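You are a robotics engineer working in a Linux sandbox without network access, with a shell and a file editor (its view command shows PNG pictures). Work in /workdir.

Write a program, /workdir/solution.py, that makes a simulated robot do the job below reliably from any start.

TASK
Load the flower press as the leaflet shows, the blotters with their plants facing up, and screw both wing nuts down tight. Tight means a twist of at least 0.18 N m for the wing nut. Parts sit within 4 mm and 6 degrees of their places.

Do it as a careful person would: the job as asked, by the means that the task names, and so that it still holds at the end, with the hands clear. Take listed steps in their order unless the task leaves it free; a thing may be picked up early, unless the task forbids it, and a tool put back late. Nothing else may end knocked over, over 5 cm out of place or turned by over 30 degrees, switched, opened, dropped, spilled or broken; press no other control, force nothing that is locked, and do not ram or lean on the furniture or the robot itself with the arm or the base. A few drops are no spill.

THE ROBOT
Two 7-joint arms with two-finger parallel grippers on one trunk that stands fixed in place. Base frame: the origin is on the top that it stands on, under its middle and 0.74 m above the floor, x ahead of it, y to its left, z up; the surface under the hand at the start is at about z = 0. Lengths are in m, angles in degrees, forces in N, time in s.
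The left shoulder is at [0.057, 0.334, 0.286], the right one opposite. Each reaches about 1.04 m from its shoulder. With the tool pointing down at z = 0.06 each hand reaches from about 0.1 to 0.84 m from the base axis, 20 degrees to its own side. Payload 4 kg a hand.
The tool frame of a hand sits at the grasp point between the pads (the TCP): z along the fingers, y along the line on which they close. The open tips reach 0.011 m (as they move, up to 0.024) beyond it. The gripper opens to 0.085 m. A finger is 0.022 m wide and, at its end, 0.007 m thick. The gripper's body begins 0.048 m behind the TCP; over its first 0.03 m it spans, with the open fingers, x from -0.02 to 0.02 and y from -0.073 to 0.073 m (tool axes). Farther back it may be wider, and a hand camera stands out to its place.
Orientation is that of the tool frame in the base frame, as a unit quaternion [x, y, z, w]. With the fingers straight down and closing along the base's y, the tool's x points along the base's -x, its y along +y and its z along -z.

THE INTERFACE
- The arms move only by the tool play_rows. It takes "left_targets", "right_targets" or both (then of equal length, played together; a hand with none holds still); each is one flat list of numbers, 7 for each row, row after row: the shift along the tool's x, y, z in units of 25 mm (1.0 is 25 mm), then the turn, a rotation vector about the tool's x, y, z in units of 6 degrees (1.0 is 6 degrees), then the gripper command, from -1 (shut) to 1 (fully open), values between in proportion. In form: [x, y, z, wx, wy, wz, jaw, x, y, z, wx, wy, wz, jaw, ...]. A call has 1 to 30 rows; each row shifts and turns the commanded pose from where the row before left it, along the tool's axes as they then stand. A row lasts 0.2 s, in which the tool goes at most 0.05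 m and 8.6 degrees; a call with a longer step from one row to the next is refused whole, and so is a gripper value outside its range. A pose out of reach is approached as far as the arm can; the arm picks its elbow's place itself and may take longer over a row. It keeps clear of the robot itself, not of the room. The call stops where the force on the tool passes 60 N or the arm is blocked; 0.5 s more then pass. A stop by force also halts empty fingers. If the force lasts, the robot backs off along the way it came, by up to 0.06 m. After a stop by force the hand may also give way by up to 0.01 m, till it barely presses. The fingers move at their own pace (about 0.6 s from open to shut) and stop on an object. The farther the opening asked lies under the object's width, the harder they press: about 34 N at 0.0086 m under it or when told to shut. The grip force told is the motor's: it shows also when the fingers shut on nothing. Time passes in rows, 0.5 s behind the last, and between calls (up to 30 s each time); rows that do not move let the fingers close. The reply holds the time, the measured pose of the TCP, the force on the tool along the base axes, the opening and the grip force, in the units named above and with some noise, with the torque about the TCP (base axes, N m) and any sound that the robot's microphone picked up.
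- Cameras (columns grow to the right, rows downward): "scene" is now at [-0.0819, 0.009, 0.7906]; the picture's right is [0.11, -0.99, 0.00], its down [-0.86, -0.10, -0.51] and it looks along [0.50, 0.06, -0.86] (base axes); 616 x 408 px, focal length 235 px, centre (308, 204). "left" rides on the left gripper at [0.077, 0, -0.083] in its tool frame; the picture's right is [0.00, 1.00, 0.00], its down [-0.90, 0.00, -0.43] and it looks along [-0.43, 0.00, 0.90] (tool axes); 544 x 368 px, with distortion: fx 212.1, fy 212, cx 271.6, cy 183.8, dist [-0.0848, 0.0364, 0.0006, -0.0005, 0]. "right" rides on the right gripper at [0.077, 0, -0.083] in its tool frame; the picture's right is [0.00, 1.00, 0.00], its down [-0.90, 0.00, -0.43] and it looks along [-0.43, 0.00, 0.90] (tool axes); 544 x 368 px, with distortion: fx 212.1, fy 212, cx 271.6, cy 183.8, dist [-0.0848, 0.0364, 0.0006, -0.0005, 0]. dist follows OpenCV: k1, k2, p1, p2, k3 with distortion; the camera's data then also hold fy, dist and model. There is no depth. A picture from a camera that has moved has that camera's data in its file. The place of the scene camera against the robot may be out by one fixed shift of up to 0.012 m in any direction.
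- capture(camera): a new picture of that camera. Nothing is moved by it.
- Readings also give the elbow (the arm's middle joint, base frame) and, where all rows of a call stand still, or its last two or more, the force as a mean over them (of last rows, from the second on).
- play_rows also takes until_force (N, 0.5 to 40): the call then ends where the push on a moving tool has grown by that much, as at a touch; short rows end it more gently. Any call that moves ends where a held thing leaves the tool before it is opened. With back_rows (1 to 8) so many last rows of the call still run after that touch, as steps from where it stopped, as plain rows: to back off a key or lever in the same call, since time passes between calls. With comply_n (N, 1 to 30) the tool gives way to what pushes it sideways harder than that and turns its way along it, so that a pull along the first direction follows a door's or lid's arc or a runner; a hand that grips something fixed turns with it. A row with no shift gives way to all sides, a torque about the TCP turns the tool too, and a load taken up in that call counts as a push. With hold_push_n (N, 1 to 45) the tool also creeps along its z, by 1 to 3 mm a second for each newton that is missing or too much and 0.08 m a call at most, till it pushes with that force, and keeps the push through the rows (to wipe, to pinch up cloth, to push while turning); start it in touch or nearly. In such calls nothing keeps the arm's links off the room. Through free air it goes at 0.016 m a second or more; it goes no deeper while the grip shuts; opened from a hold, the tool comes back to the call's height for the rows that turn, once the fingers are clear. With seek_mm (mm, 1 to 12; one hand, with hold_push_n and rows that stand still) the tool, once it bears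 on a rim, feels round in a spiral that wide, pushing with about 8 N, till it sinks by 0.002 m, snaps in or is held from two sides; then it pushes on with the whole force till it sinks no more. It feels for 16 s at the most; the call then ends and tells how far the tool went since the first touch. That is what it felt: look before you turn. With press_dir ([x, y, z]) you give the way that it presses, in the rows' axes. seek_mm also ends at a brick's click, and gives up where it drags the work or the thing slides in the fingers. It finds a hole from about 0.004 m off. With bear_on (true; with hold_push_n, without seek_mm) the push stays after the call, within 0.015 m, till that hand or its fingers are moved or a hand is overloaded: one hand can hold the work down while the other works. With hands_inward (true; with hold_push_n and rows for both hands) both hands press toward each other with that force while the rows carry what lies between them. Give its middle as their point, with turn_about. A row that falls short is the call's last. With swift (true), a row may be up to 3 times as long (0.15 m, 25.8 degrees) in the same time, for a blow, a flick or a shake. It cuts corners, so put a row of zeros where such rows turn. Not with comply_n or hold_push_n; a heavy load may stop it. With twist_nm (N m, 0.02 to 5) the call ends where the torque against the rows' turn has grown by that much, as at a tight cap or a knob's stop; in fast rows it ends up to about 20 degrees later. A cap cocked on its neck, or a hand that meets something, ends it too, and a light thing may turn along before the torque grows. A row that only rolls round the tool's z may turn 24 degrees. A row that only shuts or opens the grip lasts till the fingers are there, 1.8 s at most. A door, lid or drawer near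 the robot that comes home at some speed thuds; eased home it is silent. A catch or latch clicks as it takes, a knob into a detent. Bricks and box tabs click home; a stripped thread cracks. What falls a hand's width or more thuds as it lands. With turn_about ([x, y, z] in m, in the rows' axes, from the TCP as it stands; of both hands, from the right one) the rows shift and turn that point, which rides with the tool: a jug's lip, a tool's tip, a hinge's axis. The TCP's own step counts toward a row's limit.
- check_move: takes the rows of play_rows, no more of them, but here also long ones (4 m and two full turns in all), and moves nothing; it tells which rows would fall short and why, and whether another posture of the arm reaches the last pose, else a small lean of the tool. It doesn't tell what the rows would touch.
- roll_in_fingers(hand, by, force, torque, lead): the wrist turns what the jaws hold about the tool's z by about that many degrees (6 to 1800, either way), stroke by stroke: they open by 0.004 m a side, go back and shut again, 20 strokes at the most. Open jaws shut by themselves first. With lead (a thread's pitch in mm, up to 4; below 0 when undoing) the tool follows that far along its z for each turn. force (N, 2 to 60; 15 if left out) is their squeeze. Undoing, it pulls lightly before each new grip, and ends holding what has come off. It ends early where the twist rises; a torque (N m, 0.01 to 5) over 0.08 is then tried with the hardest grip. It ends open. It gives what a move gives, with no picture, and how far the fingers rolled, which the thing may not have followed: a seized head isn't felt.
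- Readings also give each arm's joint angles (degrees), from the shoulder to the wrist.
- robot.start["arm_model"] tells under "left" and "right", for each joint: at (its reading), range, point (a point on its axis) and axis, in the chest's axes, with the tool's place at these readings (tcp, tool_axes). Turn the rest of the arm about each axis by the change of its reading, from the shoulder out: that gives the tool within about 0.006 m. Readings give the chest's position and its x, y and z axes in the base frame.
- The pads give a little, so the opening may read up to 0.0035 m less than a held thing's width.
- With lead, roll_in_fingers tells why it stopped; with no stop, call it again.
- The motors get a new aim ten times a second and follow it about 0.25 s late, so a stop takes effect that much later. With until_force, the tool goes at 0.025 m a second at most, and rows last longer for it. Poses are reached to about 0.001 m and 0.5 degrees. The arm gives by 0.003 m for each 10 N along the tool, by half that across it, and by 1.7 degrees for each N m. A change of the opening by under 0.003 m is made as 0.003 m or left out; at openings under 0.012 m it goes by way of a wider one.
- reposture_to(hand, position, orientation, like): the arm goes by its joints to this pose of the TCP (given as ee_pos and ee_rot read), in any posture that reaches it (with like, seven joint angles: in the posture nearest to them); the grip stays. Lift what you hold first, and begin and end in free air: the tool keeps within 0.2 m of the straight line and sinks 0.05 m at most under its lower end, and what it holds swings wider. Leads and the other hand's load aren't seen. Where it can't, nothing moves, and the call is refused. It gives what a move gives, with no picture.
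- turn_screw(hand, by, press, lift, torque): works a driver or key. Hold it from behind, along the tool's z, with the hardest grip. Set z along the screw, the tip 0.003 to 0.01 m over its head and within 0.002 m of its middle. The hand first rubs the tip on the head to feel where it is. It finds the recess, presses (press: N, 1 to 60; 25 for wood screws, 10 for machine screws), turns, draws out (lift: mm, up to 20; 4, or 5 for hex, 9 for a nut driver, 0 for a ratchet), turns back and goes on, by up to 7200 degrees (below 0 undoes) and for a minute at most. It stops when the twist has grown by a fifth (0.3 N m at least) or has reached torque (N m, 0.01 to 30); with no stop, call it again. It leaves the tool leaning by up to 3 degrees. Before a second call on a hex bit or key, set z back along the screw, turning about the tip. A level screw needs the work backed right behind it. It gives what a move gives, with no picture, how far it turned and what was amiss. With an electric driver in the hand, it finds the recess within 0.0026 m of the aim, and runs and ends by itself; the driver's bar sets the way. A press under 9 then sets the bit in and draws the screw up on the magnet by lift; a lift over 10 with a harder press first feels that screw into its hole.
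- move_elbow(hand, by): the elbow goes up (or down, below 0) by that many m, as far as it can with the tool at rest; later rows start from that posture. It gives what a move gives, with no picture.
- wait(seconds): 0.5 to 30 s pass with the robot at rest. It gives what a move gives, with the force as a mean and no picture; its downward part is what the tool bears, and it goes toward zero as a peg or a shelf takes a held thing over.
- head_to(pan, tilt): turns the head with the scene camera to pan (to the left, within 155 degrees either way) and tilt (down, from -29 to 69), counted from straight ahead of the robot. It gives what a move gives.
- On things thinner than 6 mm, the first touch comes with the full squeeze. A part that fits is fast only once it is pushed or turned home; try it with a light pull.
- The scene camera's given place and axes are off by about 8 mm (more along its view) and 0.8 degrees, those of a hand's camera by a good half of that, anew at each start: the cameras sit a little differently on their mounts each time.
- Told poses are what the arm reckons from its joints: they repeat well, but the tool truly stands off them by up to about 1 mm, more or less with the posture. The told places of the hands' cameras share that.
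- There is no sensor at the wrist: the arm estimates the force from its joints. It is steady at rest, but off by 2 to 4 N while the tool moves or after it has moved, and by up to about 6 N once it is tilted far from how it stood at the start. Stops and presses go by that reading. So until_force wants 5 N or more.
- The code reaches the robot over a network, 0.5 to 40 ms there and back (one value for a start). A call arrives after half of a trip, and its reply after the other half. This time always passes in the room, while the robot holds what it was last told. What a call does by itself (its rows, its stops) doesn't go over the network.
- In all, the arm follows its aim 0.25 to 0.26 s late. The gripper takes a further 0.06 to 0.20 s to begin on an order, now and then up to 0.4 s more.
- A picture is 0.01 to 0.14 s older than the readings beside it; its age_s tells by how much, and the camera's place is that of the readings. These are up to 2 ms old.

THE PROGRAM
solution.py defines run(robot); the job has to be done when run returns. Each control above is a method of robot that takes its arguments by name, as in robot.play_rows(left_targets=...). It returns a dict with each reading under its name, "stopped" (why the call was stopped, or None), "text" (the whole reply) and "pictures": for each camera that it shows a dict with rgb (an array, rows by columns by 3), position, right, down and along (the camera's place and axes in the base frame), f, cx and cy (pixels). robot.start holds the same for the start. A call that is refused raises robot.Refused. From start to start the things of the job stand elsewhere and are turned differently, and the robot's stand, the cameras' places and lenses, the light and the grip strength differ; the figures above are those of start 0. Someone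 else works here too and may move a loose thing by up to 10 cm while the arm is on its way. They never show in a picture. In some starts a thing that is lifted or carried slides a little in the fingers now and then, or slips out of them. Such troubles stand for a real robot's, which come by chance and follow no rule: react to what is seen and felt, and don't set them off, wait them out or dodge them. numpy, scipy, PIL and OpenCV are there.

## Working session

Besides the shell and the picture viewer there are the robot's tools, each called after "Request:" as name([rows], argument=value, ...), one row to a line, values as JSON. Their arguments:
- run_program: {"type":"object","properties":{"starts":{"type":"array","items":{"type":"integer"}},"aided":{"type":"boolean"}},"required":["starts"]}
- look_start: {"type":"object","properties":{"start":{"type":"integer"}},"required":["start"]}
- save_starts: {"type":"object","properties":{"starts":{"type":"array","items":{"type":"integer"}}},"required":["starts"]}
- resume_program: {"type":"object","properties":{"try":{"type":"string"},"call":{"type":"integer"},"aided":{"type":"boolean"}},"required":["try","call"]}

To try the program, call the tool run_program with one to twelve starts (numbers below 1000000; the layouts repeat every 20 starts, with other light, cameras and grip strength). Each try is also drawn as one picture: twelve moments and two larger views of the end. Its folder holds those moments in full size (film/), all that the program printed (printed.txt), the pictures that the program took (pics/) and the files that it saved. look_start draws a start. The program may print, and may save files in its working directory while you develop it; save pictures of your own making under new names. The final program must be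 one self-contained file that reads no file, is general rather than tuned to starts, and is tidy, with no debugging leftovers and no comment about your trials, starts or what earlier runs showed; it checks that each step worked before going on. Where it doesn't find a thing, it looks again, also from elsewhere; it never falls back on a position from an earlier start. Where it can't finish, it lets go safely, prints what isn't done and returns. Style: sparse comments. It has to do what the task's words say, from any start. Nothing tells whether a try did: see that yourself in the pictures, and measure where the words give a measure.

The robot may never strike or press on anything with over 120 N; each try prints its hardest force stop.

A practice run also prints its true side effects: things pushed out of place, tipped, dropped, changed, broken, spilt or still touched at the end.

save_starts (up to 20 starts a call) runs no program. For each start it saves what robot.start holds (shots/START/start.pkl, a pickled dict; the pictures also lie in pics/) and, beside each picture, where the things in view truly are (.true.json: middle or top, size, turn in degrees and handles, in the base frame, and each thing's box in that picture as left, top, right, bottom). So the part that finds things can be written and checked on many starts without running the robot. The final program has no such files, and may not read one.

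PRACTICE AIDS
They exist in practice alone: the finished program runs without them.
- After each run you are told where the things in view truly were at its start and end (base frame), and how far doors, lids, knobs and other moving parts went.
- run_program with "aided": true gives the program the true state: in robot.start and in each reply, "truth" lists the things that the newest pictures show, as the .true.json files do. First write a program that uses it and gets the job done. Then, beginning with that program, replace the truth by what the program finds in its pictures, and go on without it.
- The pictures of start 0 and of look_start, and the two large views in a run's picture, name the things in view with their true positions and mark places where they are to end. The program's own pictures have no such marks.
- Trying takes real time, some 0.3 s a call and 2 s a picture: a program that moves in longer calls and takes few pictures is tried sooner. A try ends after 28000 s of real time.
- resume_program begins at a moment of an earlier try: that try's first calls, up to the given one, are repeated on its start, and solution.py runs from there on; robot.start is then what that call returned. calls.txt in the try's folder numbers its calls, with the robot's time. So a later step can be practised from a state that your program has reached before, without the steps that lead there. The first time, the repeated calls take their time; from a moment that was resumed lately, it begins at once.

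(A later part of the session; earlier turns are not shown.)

View /workdir/dev/sc0.png

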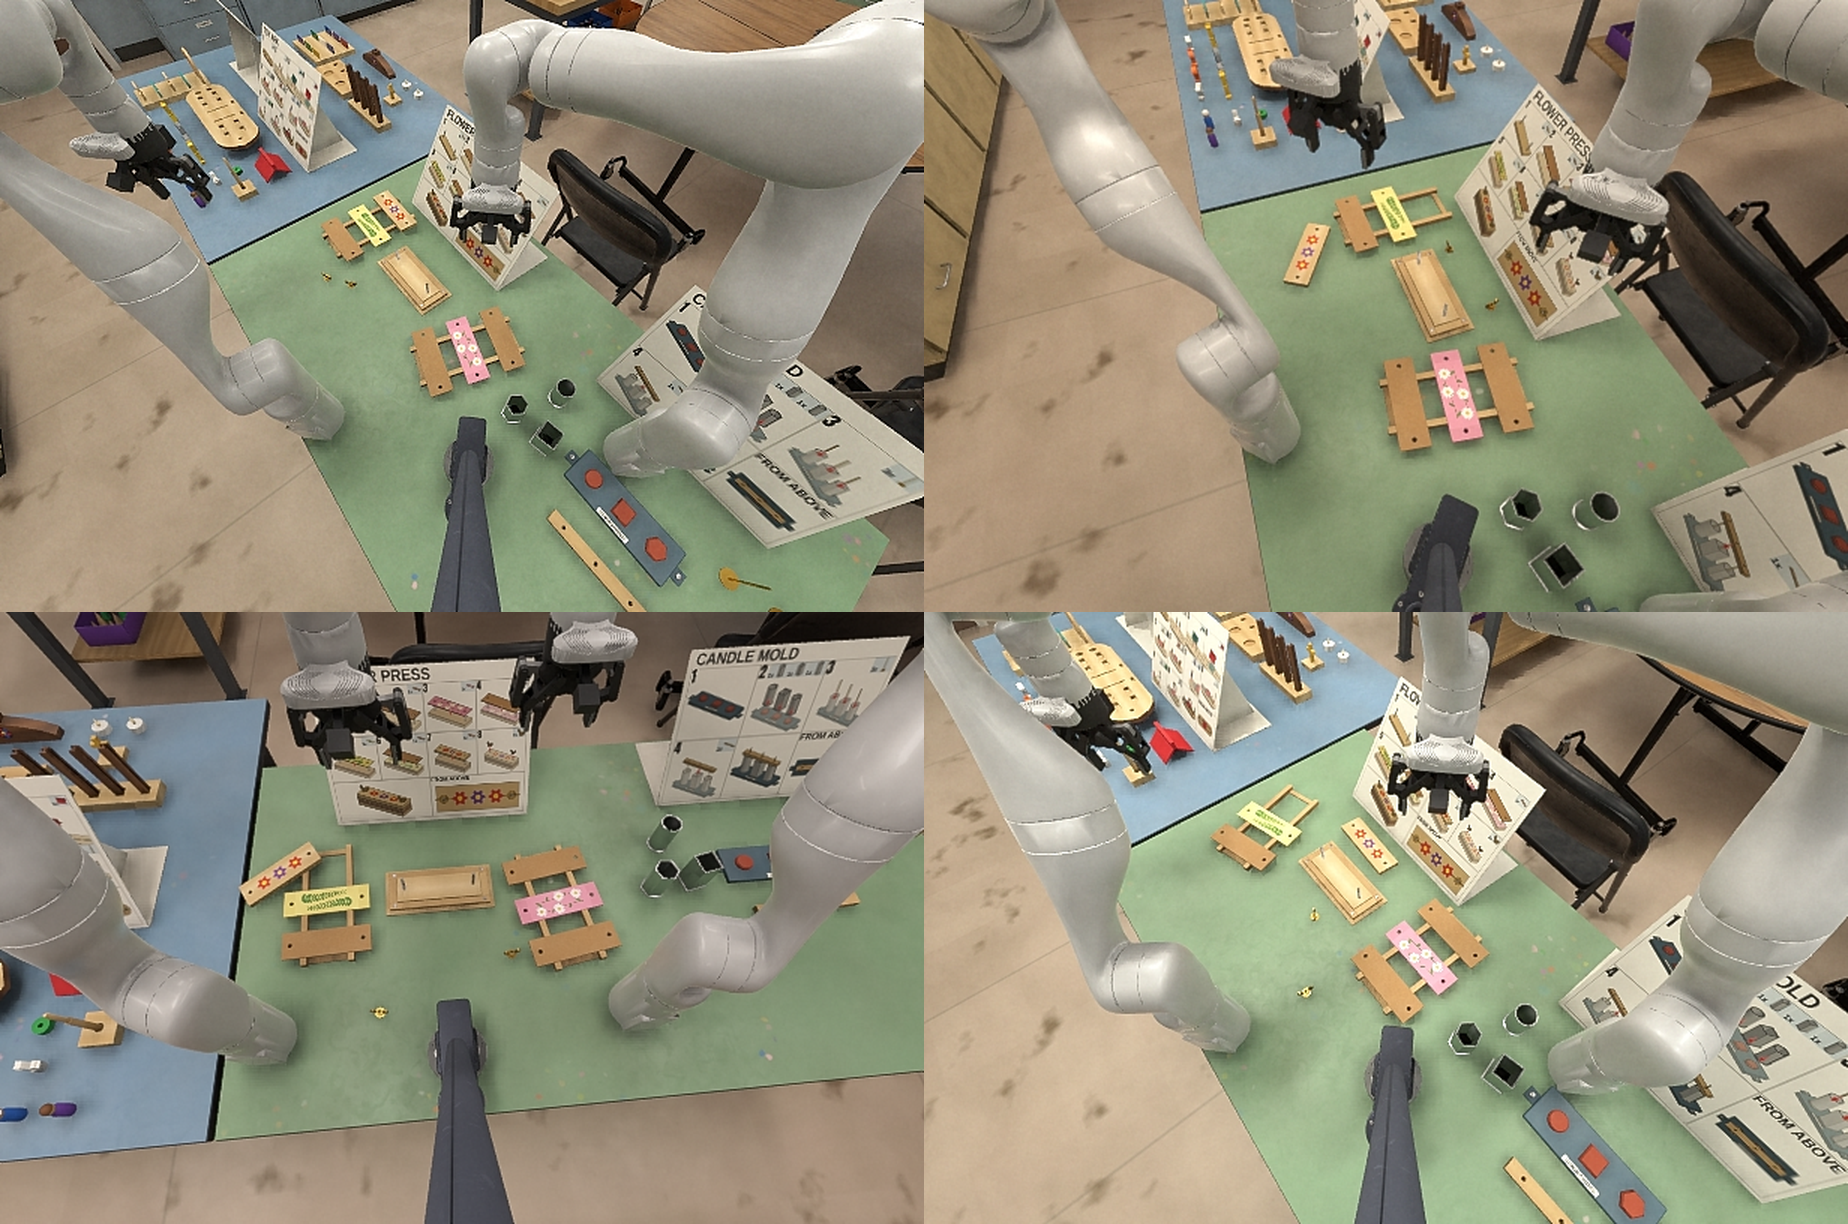

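View /workdir/dev/sc2.png

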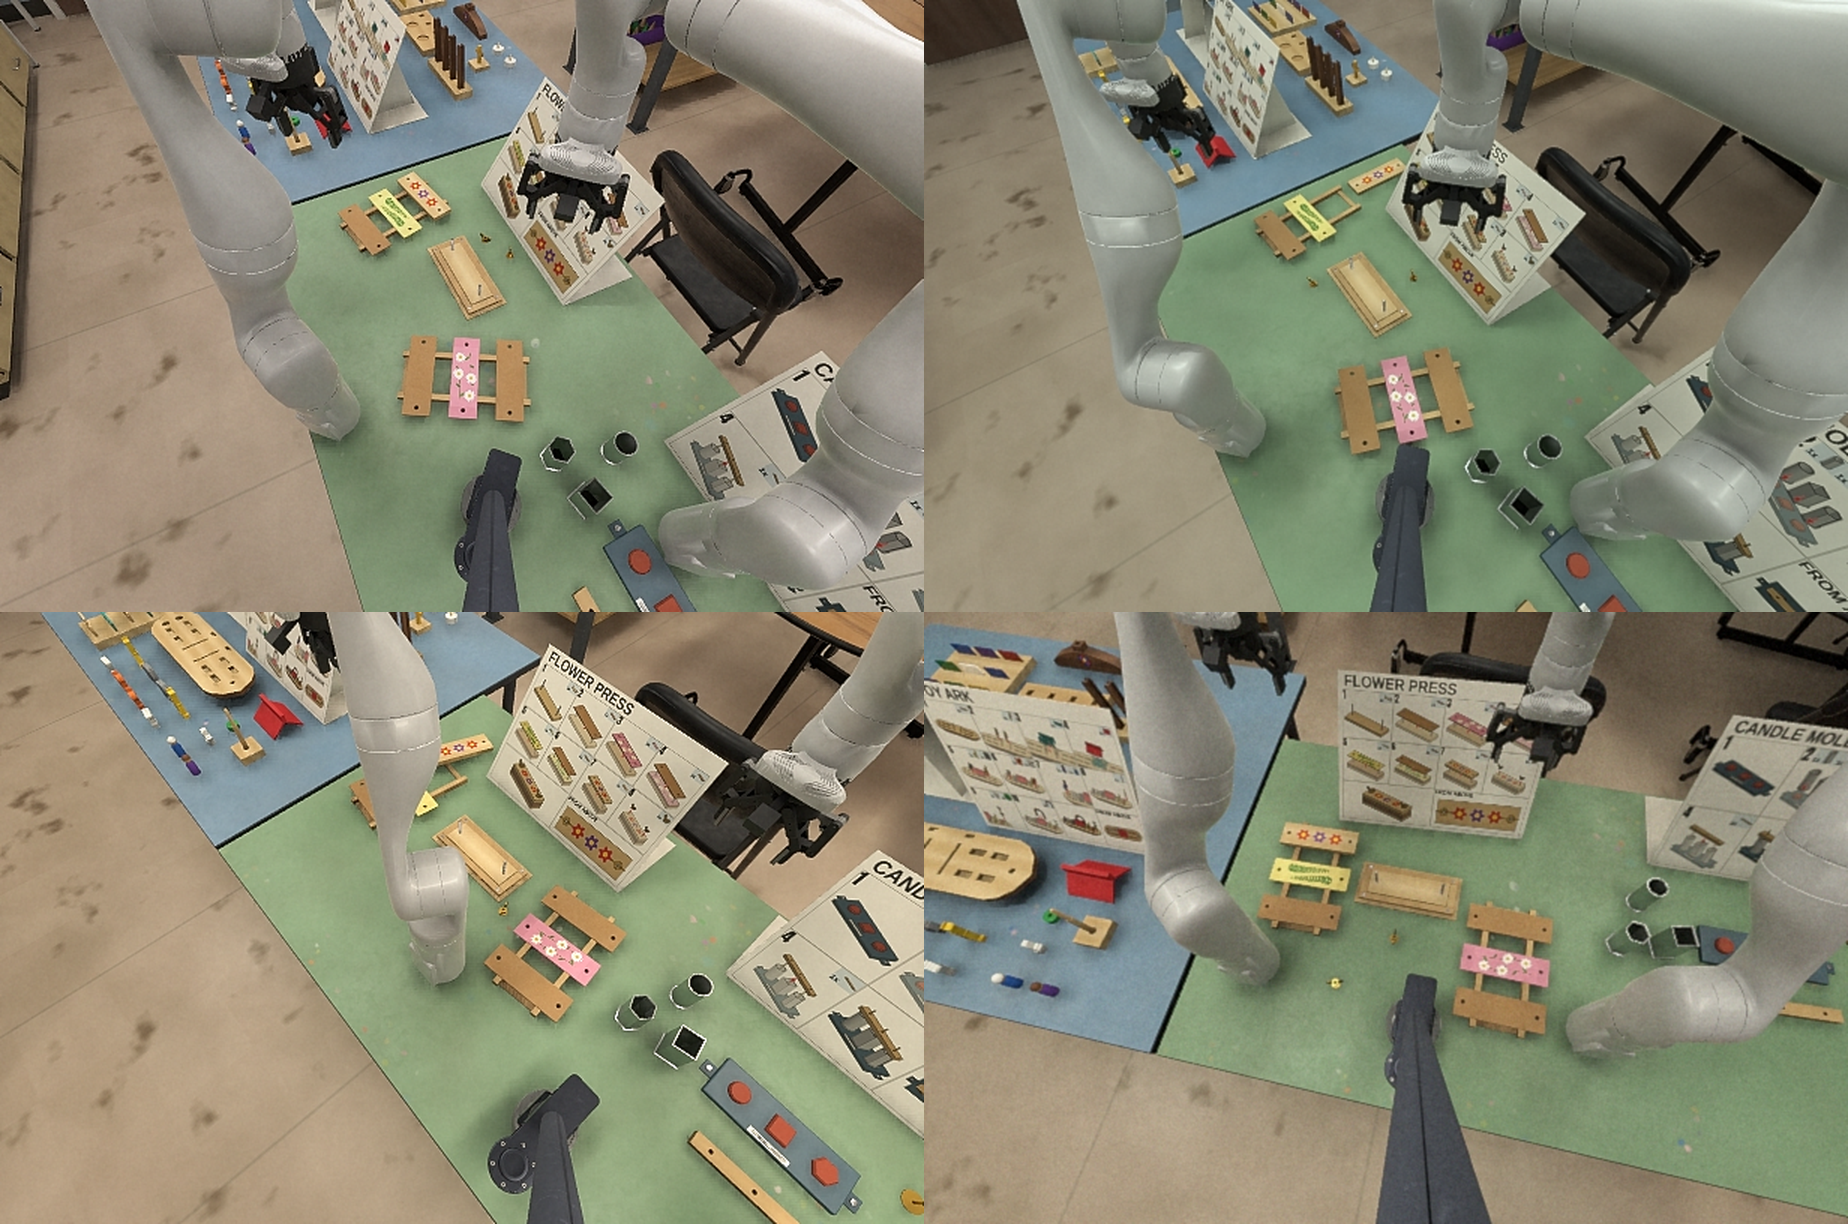

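View /workdir/dev/sc4.png

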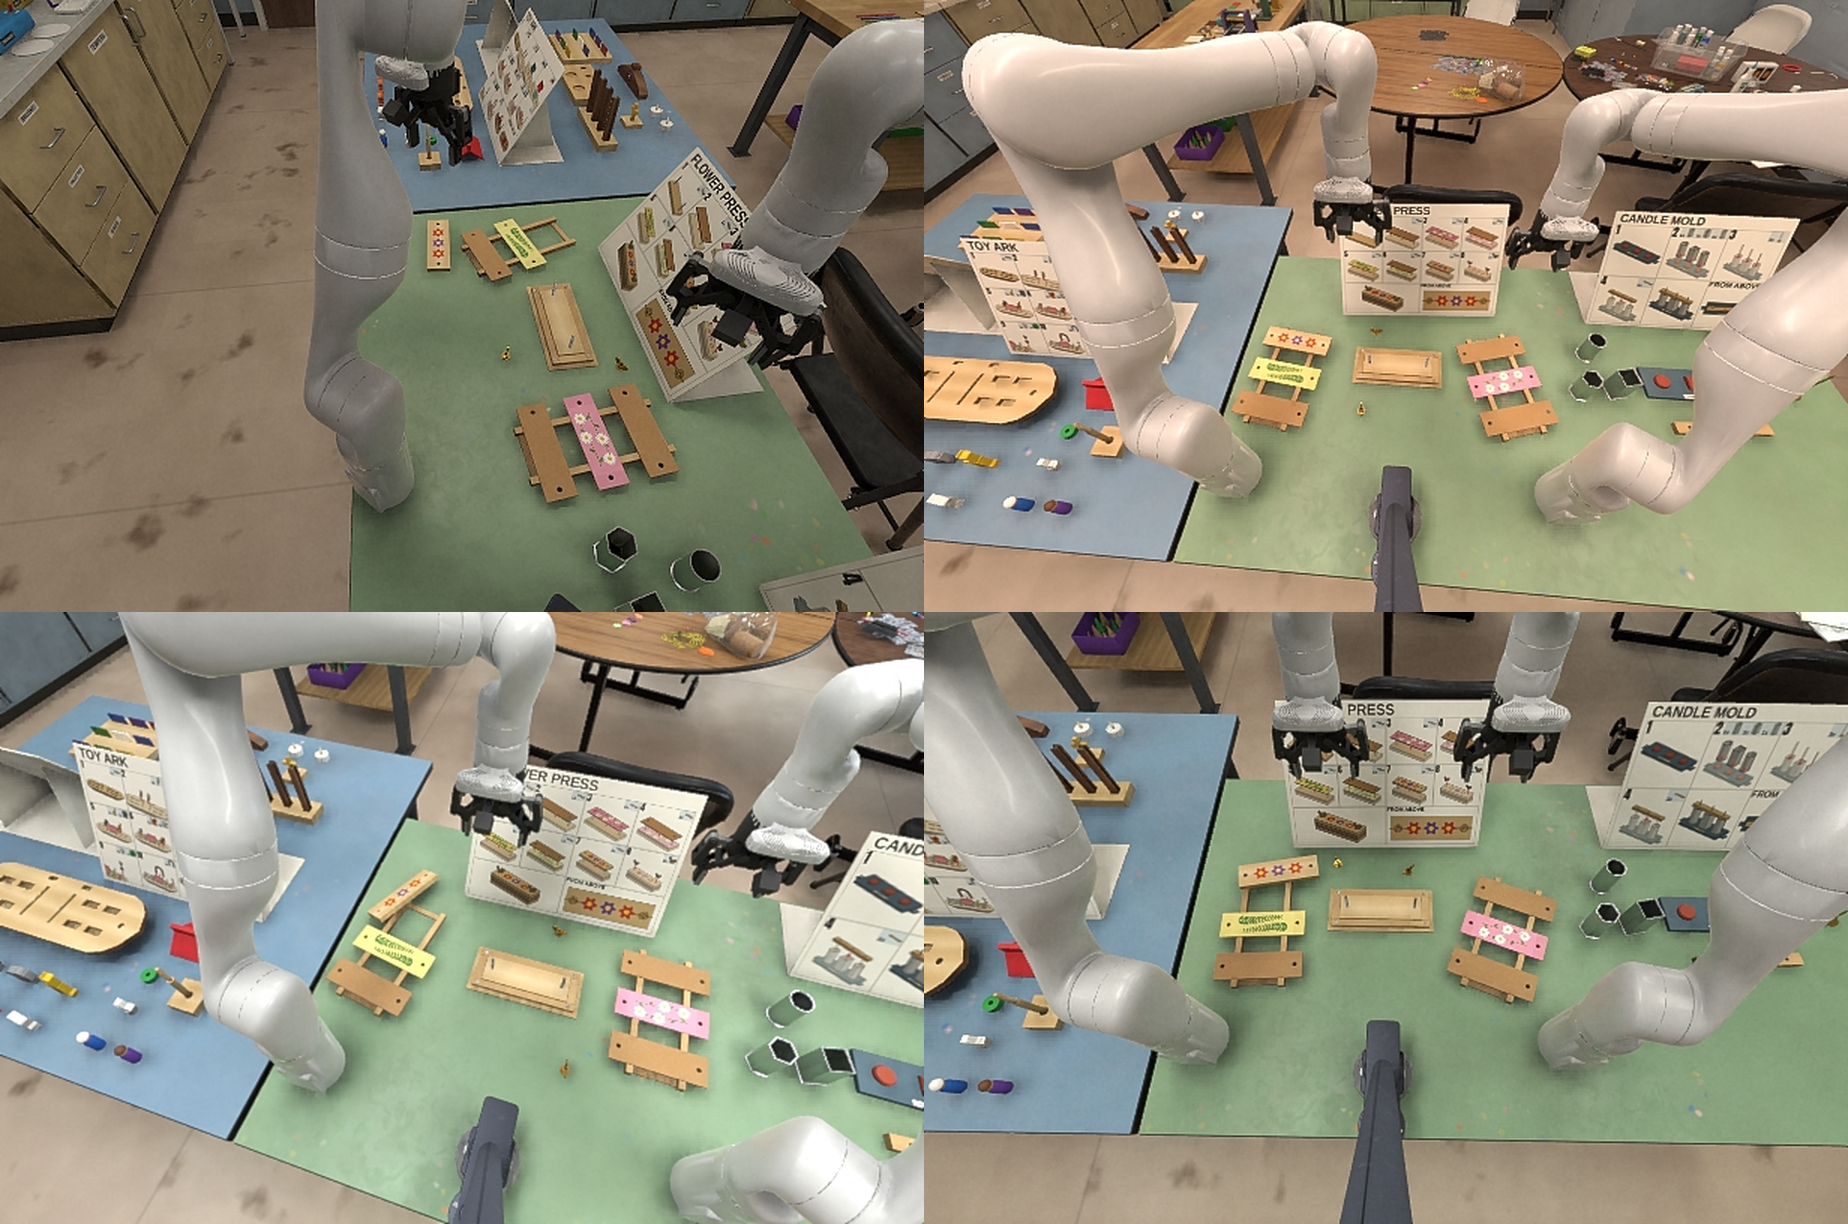

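```bash
cd /workdir; cat > dev/base0.py <<'E'
import numpy as np, cv2, pickle
from scipy.spatial.transform import Rotation as Rot

def down(yaw):
    """Tool pointing down with its x (the camera's side) towards yaw degrees."""
    c, s = np.cos(np.radians(yaw)), np.sin(np.radians(yaw))
    return np.array([[c, s, 0], [s, -c, 0], [0, 0, -1.0]])

class B:
    def __init__(s, robot):
        s.r = robot; s.st = robot.start; s.jaw = {'left': 1.0, 'right': 1.0}; s.n = 0
    def pose(s, h):
        return np.array(s.st[h + '_ee_pos']), Rot.from_quat(s.st[h + '_ee_rot']).as_matrix()
    def play(s, h, rows, **k):
        s.st = s.r.play_rows(**{h + '_targets': [float(v) for r in rows for v in r]}, **k)
        if s.st['stopped']: print('STOP', s.st['stopped'])
        return s.st
    def go(s, h, p, R=None, step=0.04, **k):
        p0, R0 = s.pose(h); p = np.array(p, float)
        R = R0 if R is None else R
        rv = Rot.from_matrix(R0.T @ R).as_rotvec()
        n = int(max(1, np.ceil(np.linalg.norm(p - p0) / step), np.ceil(np.degrees(np.linalg.norm(rv)) / 8)))
        rows = []
        for i in range(n):
            Ri = R0 @ Rot.from_rotvec(rv * i / n).as_matrix()
            rows.append([*(Ri.T @ (p - p0) / n / 0.025), *(np.degrees(rv) / n / 6), s.jaw[h]])
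        for i in range(0, n, 30):
            s.play(h, rows[i:i + 30], **k)
        p1, R1 = s.pose(h)
        print('go', h, p.round(4), 'err', ((p1 - p) * 1000).round(1), np.degrees(Rot.from_matrix(R.T @ R1).as_rotvec()).round(2), 'F', s.st[h + '_wrist_force'], 't', s.st['t'], list(s.st['pictures']))
    def grip(s, h, gap):
        s.jaw[h] = gap / 0.085 * 2 - 1
        s.play(h, [[0] * 6 + [s.jaw[h]]] * 2)
        print('grip', gap, s.st[h + '_finger_gap'], s.st[h + '_gripper_force'])
    def cap(s, c, name):
        r = s.r.capture(camera=c)
        pickle.dump(r, open(name + '.pkl', 'wb'))
        return r
E
cat > dev/e1.py <<'E'
def run(robot):
    b = B(robot)
    print(robot.start.get('truth'))
    tilt = lambda a: Rot.from_euler('y', a, degrees=True).as_matrix()
    h = 'left'
    b.go(h, [0.36, 0.0, 0.3], down(180))
    b.go(h, [0.42, -0.04, 0.26], down(180) @ tilt(-45))
    r = b.cap(h, 'leaf'); print(r['text']); print(r.keys())
    b.go(h, [0.46, 0.05, 0.26], down(180) @ tilt(-45)); b.cap(h, 'leaf1')
    b.go(h, [0.46, -0.13, 0.26], down(180) @ tilt(-45)); b.cap(h, 'leaf2')
    b.go(h, [0.33, 0.01, 0.16], down(180)); b.cap(h, 'press0')
    b.go(h, [0.33, 0.01, 0.09], down(180)); b.cap(h, 'press1')
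    b.go(h, [0.33, 0.01, 0.09], down(90)); b.cap(h, 'press2')
    b.go(h, [0.22, -0.004, 0.09], down(139)); 
    b.go(h, [0.22, -0.004, 0.03], down(139)); b.cap(h, 'nut0')
    b.go(h, [0.22, -0.004, 0.09], down(180)); 
    b.go(h, [0.317, 0.272, 0.12], down(180)); b.cap(h, 'rest0')
    b.go(h, [0.317, 0.272, 0.08], down(97)); b.cap(h, 'rest1')
    b.go(h, [0.227, 0.261, 0.08], down(97));
    b.grip(h, 0.066)
    b.go(h, [0.227, 0.261, 0.025], down(97), step=0.01); b.cap(h, 'card0')
    for g in (0.057, 0.053):
        b.grip(h, g)
    b.cap(h, 'card1')
    b.go(h, [0.227, 0.261, 0.08], down(97), step=0.01); r = b.cap(h, 'card2')
    print(r['truth']); print(b.st['text'])
    b.go(h, [0.227, 0.261, 0.025], down(97), step=0.01)
    for g in (0.050, 0.047, 0.044, 0.0):
        b.grip(h, g)
    b.go(h, [0.227, 0.261, 0.08], down(97), step=0.01); r = b.cap(h, 'card3')
    print(r['truth']); print(b.st['text'])
    b.go(h, [0.227, 0.261, 0.025], down(97), step=0.01)
    b.grip(h, 0.066)
    b.go(h, [0.227, 0.261, 0.15], down(97))
E
cat dev/base0.py dev/e1.py > solution.py
```

```text
(no output)
```

Request:
run_program(starts=[5], aided=true)

```text
start 5: the program ran to its end; ended at 36 s after 40 calls; force stops 0; side effects: none; picture: runs/002_start5/film.png
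truly, at the start (base frame, m): corrugated card middle [0.227, 0.261, 0.016], turned -83.0 degrees; daisy blotter middle [0.299, -0.253, 0.016], turned -80.0 degrees; corrugated card middle [0.388, -0.238, 0.016], turned -80.0 degrees; fern blotter middle [0.317, 0.272, 0.016], turned -83.0 degrees; corrugated card middle [0.211, -0.268, 0.016], turned -80.0 degrees; press top board middle [0.406, 0.282, 0.02], turned -83.0 degrees; wing nut middle [0.22, -0.004, 0.009], turned 49.0 degrees; wing nut middle [0.431, 0.035, 0.009], turned 131.0 degrees; flower press leaflet middle [0.589, -0.041, 0.133], turned -90.0 degrees; press bottom board middle [0.33, 0.01, 0.032], turned -90.0 degrees; round mold tube middle [0.4, -0.47, 0.038], turned -90.0 degrees; sheet rest middle [0.299, -0.253, 0.007], turned -80.0 degrees; sheet rest middle [0.317, 0.272, 0.007], turned -83.0 degrees; six-sided mold tube middle [0.295, -0.43, 0.038], turned -98.0 degrees; square mold tube middle [0.305, -0.515, 0.038], turned -78.0 degrees
truly, at the end (base frame, m): corrugated card middle [0.227, 0.261, 0.016], turned -83.0 degrees; daisy blotter middle [0.299, -0.253, 0.016], turned -80.0 degrees; corrugated card middle [0.388, -0.238, 0.016], turned -80.0 degrees; fern blotter middle [0.317, 0.272, 0.016], turned -83.0 degrees; corrugated card middle [0.211, -0.268, 0.016], turned -80.0 degrees; press top board middle [0.406, 0.282, 0.02], turned -83.0 degrees; wing nut middle [0.22, -0.004, 0.009], turned 49.0 degrees; wing nut middle [0.431, 0.035, 0.009], turned 131.0 degrees; sheet rest middle [0.317, 0.272, 0.007], turned -83.0 degrees; press bottom board middle [0.33, 0.01, 0.032], turned -90.0 degrees; round mold tube middle [0.4, -0.47, 0.038], turned -90.0 degrees; sheet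 rest middle [0.299, -0.253, 0.007], turned -80.0 degrees; six-sided mold tube middle [0.295, -0.43, 0.038], turned -98.0 degrees; flower press leaflet middle [0.589, -0.041, 0.133], turned -90.0 degrees; square mold tube middle [0.305, -0.515, 0.038], turned -78.0 degrees; ark mast middle [0.1, 0.625, 0.068], turned -90.0 degrees
, 'foot_top_z': [0.0, 0.018]}, {'name': 'wing nut', 'centre': [0.431, 0.035, 0.009], 'size': [0.033, 0.018, 0.018], 'yaw': 131.0, 'tilt': 0, 'foot_top_z': [0.0, 0.018]}, {'name': 'sheet rest', 'centre': [0.317, 0.272, 0.007], 'size': [0.102, 0.262, 0.014], 'yaw': -83.0, 'tilt': 0, 'foot_top_z': [0.0, 0.014]}, {'name': 'press bottom board', 'centre': [0.33, 0.01, 0.032], 'size': [0.17, 0.054, 0.054], 'yaw': -90.0, 'tilt': 0, 'foot_top_z': [0.005, 0.059]}, {'name': 'round mold tube', 'centre': [0.4, -0.47, 0.038], 'size': [0.044, 0.044, 0.075], 'yaw': -90.0, 'tilt': 0, 'foot_top_z': [0.0, 0.075]}, {'name': 'sheet rest', 'centre': [0.299, -0.253, 0.007], 'size': [0.102, 0.262, 0.014], 'yaw': -80.0, 'tilt': 0, 'foot_top_z': [0.0, 0.014]}, {'name': 'six-sided mold tube', 'centre': [0.295, -0.43, 0.038], 'size': [0.051, 0.044, 0.075], 'yaw': -98.0, 'tilt': 0, 'foot_top_z': [0.0, 0.075]}, {'name': 'flower press leaflet', 'centre': [0.589, -0.041, 0.133], 'size': [0.42, 0.193, 0.265], 'yaw': -90.0, 'tilt': 0, 'foot_top_z': [0.0, 0.265]}, {'name': 'square mold tube', 'centre': [0.305, -0.515, 0.038], 'size': [0.044, 0.044, 0.075], 'yaw': -78.0, 'tilt': 0, 'foot_top_z': [0.0, 0.075]}, {'name': 'ark mast', 'centre': [0.1, 0.625, 0.068], 'size': [0.012, 0.012, 0.125], 'yaw': -90.0, 'tilt': 0, 'foot_top_z': [0.005, 0.13]}]
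t: 33.3
left_ee_pos: [0.254, 0.262, 0.0778]
left_ee_rot: [0.661, 0.751, -0.002, -0.01]
left_wrist_force: [0.9, -0.5, 0.3]
left_moment: [0.12, -0.02, 0.25]
left_finger_gap: 0.0
left_gripper_force: 32.2
left_joint angles: [-33.2, 52.0, -86.3, 144.9, 66.9, 58.1, 159.4]
left_elbow: [0.3279, 0.5192, 0.5499]
left hand out of reach, approached as far as the arm can: row 1 (row 1: joint 4 at its end (1 is at the shoulder); short by 0.008 m and 0.0 degrees)
right_ee_pos: [0.4569, -0.2949, 0.3208]
right_ee_rot: [0.001, 1.0, 0.0, 0.0]
right_wrist_force: [-0.1, -0.1, 0.0]
right_moment: [0.01, -0.01, 0.01]
right_finger_gap: 0.0852
right_gripper_force: 0.1
right_joint angles: [-44.3, 34.7, -84.5, 88.1, 34.6, 88.5, 139.8]
right_elbow: [0.22, -0.502, 0.635]
left joints allow a turn about the tool's z of: [30.0, -360.0]
chest position: [0.0002, 0.0001, 0.2858]
chest axes: [[1.0, 0.0, 0.0], [0.0, 1.0, 0.0], [0.0, 0.0, 1.0]]
head pan, tilt: [10.7, 62.2]
go left [0.227 0.261 0.025] err [27.2  0.2 51.2] [ 0.93  0.71 -0.29] F [0.4, -0.6, 0.1] t 34.0 []
grip 0.066 0.0663 0.0
go left [0.227 0.261 0.15 ] err [-0.2 -0.3  0. ] [-0.48 -0.19  0.03] F [1.2, -0.3, -1.0] t 36.4 []
```

```bash
cd /workdir; ls runs/002_start5 runs/002_start5/*/; cut -c1-260 runs/002_start5/printed.txt | head -90; head -5 runs/002_start5/calls.txt | cut -c1-300
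```

```text
runs/002_start5:
calls.txt
card0.pkl
card1.pkl
card2.pkl
card3.pkl
film
film.png
leaf.pkl
leaf1.pkl
leaf2.pkl
nut0.pkl
pics
press0.pkl
press1.pkl
press2.pkl
printed.txt
rest0.pkl
rest1.pkl
solution.py

runs/002_start5/film/:
00_0s.png
01_6s.png
02_6s.png
03_12s.png
04_19s.png
05_19s.png
06_24s.png
07_24s.png
08_29s.png
09_36s.png
10_36s.png
11_36s.png

runs/002_start5/pics/:
000_left.json
000_left.png
000_right.json
000_right.png
000_scene.json
000_scene.png
003_left.json
003_left.png
005_left.json
005_left.png
008_left.json
008_left.png
010_left.json
010_left.png
012_left.json
012_left.png
015_left.json
015_left.png
018_left.json
018_left.png
022_left.json
022_left.png
024_left.json
024_left.png
029_left.json
029_left.png
032_left.json
032_left.png
034_left.json
034_left.png
042_left.json
042_left.png
[{'name': 'corrugated card', 'centre': [0.227, 0.261, 0.016], 'size': [0.17, 0.054, 0.004], 'yaw': -83.0, 'tilt': 0, 'foot_top_z': [0.014, 0.018]}, {'name': 'daisy blotter', 'centre': [0.299, -0.253, 0.016], 'size': [0.17, 0.054, 0.003], 'yaw': -80.0, 'tilt': 
go left [0.36 0.   0.3 ] err [-0.6 -0.3  0.1] [-0.23 -0.11 -0.  ] F [2.5, 0.6, 1.4] t 1.4 []
go left [ 0.42 -0.04  0.26] err [-0.2  1.1 -0.6] [ 0.02  0.44 -0.26] F [-0.3, -0.6, 1.1] t 3.1 []
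taken
dict_keys(['stopped', 'text', 'taken', 'truth', 'pictures'])
go left [0.46 0.05 0.26] err [ 0.7 -0.5  1.2] [ 0.17 -0.18 -0.19] F [0.8, -1.9, 1.1] t 4.4 []
go left [ 0.46 -0.13  0.26] err [-0.9 -0.8 -1.4] [-0.06 -0.13  0.15] F [1.5, 1.6, 2.8] t 6.1 []
go left [0.33 0.01 0.16] err [1.1 0.8 0.6] [-0.   -0.34  0.46] F [3.0, -1.5, 0.2] t 8.0 []
go left [0.33 0.01 0.09] err [-0.8  0.3 -0.4] [-0.11  0.23 -0.23] F [2.1, -0.4, 3.5] t 8.9 []
go left [0.33 0.01 0.09] err [ 0.7 -0.2 -0.4] [ 0.32 -0.   -0.16] F [-0.8, -1.2, 0.1] t 11.9 []
go left [ 0.22  -0.004  0.09 ] err [-0.5  0.6 -0.1] [ 0.03 -0.25 -0.04] F [1.2, -1.1, -0.6] t 13.8 []
go left [ 0.22  -0.004  0.03 ] err [ 0.1  0.2 -1.2] [-0.07  0.15  0.11] F [1.0, -0.2, 0.3] t 14.8 []
go left [ 0.22  -0.004  0.09 ] err [ 0.1 -0.4  0.9] [ 0.23 -0.   -0.11] F [1.3, -1.5, -0.2] t 16.6 []
go left [0.317 0.272 0.12 ] err [ 0.4 -0.1  0.9] [ 0.11 -0.11  0.11] F [-1.2, -1.1, -0.9] t 18.7 []
go left [0.317 0.272 0.08 ] err [0.7 0.1 0.7] [-0.01  0.16  0.35] F [2.1, -0.4, 0.8] t 21.5 []
go left [0.227 0.261 0.08 ] err [30.7  3.   0.8] [-0.02  0.32 -0.29] F [1.9, -1.2, 1.4] t 22.6 []
grip 0.066 0.0663 0.1
go left [0.227 0.261 0.025] err [31.1  1.6 53.5] [ 0.55  0.28 -0.29] F [2.7, -0.8, 2.7] t 24.5 []
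grip 0.057 0.0573 0.1
grip 0.053 0.0531 0.1
go left [0.227 0.261 0.08 ] err [28.8  1.5 -1.5] [ 0.55  0.28 -0.22] F [3.4, 0.4, 1.8] t 27.7 []
[{'name': 'corrugated card', 'centre': [0.227, 0.261, 0.016], 'size': [0.17, 0.054, 0.004], 'yaw': -83.0, 'tilt': 0, 'foot_top_z': [0.014, 0.018]}, {'name': 'daisy blotter', 'centre': [0.299, -0.253, 0.016], 'size': [0.17, 0.054, 0.003], 'yaw': -80.0, 'tilt': 
t: 27.7
left_ee_pos: [0.2558, 0.2625, 0.0785]
left_ee_rot: [0.661, 0.75, -0.002, -0.005]
left_wrist_force: [3.4, 0.4, 1.8]
left_moment: [0.02, 0.42, 0.26]
left_finger_gap: 0.0531
left_gripper_force: 0.0
left_joint angles: [-33.9, 51.1, -86.0, 145.1, 67.3, 57.0, 159.9]
left_elbow: [0.3219, 0.52, 0.555]
left hand out of reach, approached as far as the arm can: row 1 (row 1: joint 4 at its end (1 is at the shoulder); short by 0.006 m and 0.0 degrees)
right_ee_pos: [0.4569, -0.2949, 0.3208]
right_ee_rot: [0.001, 1.0, 0.0, 0.0]
right_wrist_force: [0.0, 0.0, 0.0]
right_moment: [0.0, 0.01, 0.01]
right_finger_gap: 0.0852
right_gripper_force: 0.0
right_joint angles: [-44.3, 34.7, -84.5, 88.1, 34.6, 88.5, 139.8]
right_elbow: [0.22, -0.502, 0.635]
left joints allow a turn about the tool's z of: [30.0, -360.0]
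chest position: [0.0002, 0.0001, 0.2858]
chest axes: [[1.0, 0.0, 0.0], [0.0, 1.0, 0.0], [0.0, 0.0, 1.0]]
head pan, tilt: [10.7, 62.2]
go left [0.227 0.261 0.025] err [28.7  1.3 52.2] [ 0.93  0.71 -0.29] F [0.6, -1.2, -0.5] t 28.5 []
grip 0.05 0.0504 0.1
grip 0.047 0.0471 0.0
grip 0.044 0.0444 0.0
grip 0.0 0.0 32.4
go left [0.227 0.261 0.08 ] err [27.   1.  -2.2] [ 0.93  0.71 -0.29] F [0.9, -0.5, 0.3] t 33.3 []
[{'name': 'corrugated card', 'centre': [0.227, 0.261, 0.016], 'size': [0.17, 0.054, 0.004], 'yaw': -83.0, 'tilt': 0, 'foot_top_z': [0.014, 0.018]}, {'name': 'daisy blotter', 'centre': [0.299, -0.253, 0.016], 'size': [0.17, 0.054, 0.003], 'yaw': -80.0, 'tilt': 
t: 33.3
left_ee_pos: [0.254, 0.262, 0.0778]
left_ee_rot: [0.661, 0.751, -0.002, -0.01]
left_wrist_force: [0.9, -0.5, 0.3]
left_moment: [0.12, -0.02, 0.25]
left_finger_gap: 0.0
left_gripper_force: 32.2
left_joint angles: [-33.2, 52.0, -86.3, 144.9, 66.9, 58.1, 159.4]
left_elbow: [0.3279, 0.5192, 0.5499]
left hand out of reach, approached as far as the arm can: row 1 (row 1: joint 4 at its end (1 is at the shoulder); short by 0.008 m and 0.0 degrees)
right_ee_pos: [0.4569, -0.2949, 0.3208]
right_ee_rot: [0.001, 1.0, 0.0, 0.0]
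right_wrist_force: [-0.1, -0.1, 0.0]
right_moment: [0.01, -0.01, 0.01]
right_finger_gap: 0.0852
right_gripper_force: 0.1
right_joint angles: [-44.3, 34.7, -84.5, 88.1, 34.6, 88.5, 139.8]
right_elbow: [0.22, -0.502, 0.635]
left joints allow a turn about the tool's z of: [30.0, -360.0]
chest position: [0.0002, 0.0001, 0.2858]
chest axes: [[1.0, 0.0, 0.0], [0.0, 1.0, 0.0], [0.0, 0.0, 1.0]]
head pan, tilt: [10.7, 62.2]
go left [0.227 0.261 0.025] err [27.2  0.2 51.2] [ 0.93  0.71 -0.29] F [0.4, -0.6, 0.1] t 34.0 []
grip 0.066 0.0663 0.0
go left [0.227 0.261 0.15 ] err [-0.2 -0.3  0. ] [-0.48 -0.19  0.03] F [1.2, -0.3, -1.0] t 36.4 []
1 1.4 s play_rows
2 3.1 s play_rows
3 3.1 s capture
4 4.4 s play_rows
5 4.4 s capture
```

View /workdir/runs/002_start5/film.png

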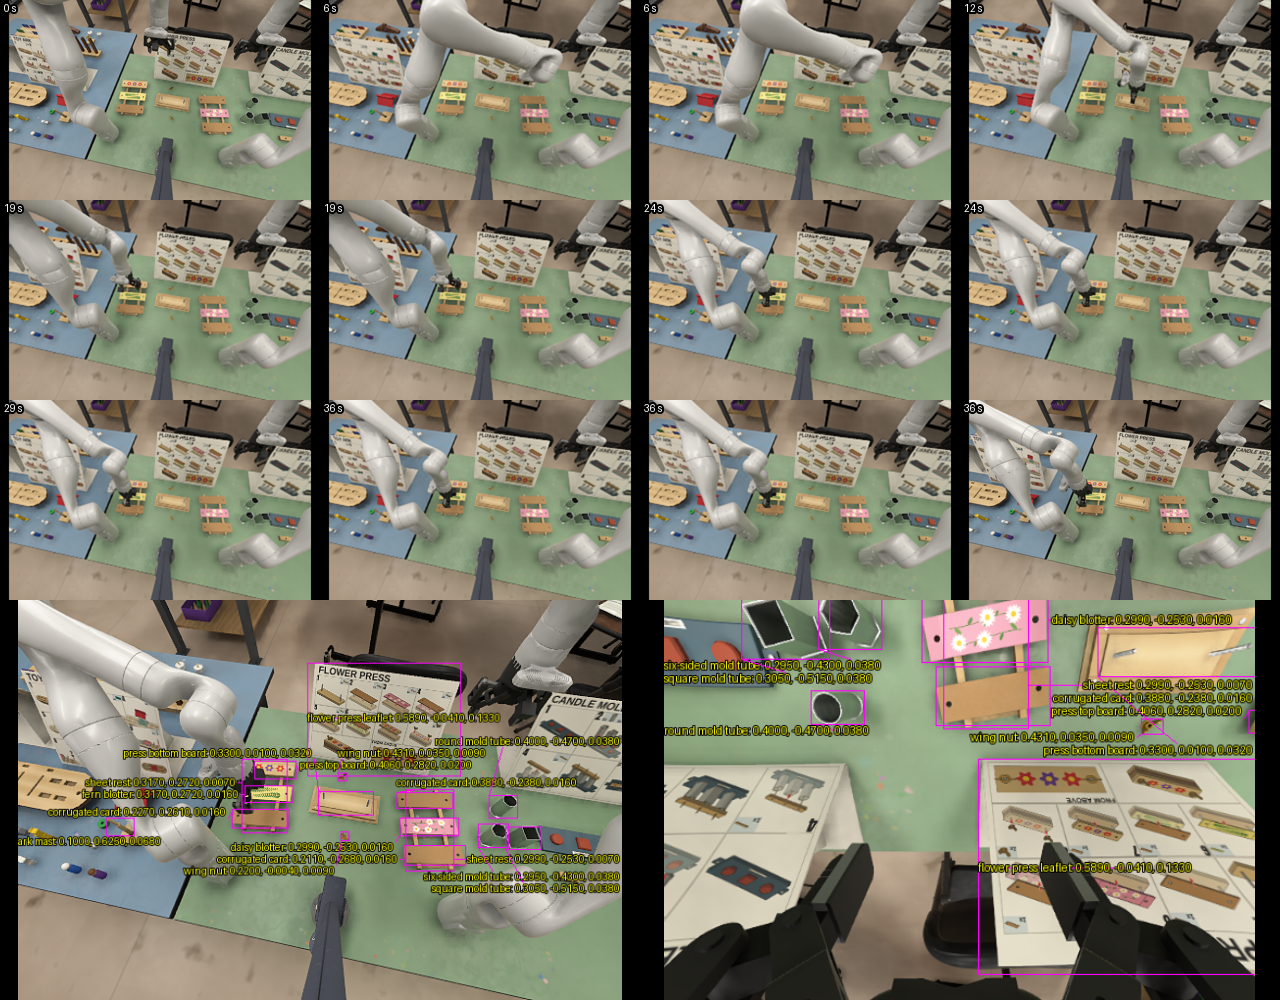

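```bash
cd /workdir; cat > dev/mont.py <<'E'
import sys,pickle,numpy as np
from PIL import Image
def load(f):
    if f.endswith('.pkl'):
        d=pickle.load(open(f,'rb')); return Image.fromarray(np.array(list(d['pictures'].values())[0]['rgb']).astype('uint8'))
    return Image.open(f).convert('RGB')
def mont(ims,out,cols=2,sc=1.0):
    w=int(max(i.width for i in ims)*sc);h=int(max(i.height for i in ims)*sc)
    M=Image.new('RGB',(w*cols,h*((len(ims)+cols-1)//cols)))
    for k,i in enumerate(ims): M.paste(i.resize((int(i.width*sc),int(i.height*sc)),Image.LANCZOS),(k%cols*w,k//cols*h))
    M.save(out)
if __name__=='__main__':
    mont([load(f) for f in sys.argv[4:]],sys.argv[1],int(sys.argv[2]),float(sys.argv[3]))
E
cd runs/002_start5; python3 -c "
import sys;sys.path.insert(0,'/workdir/dev')
from mont import *
mont([load(f+'.pkl').rotate(180) for f in('leaf','leaf1','leaf2')]+[load('rest0.pkl')],'/workdir/dev/a.png',2,1.6)
mont([load(f+'.pkl') for f in('press1','press2','nut0','rest1')],'/workdir/dev/b.png',2,1.6)
"
```

```text
(no output)
```

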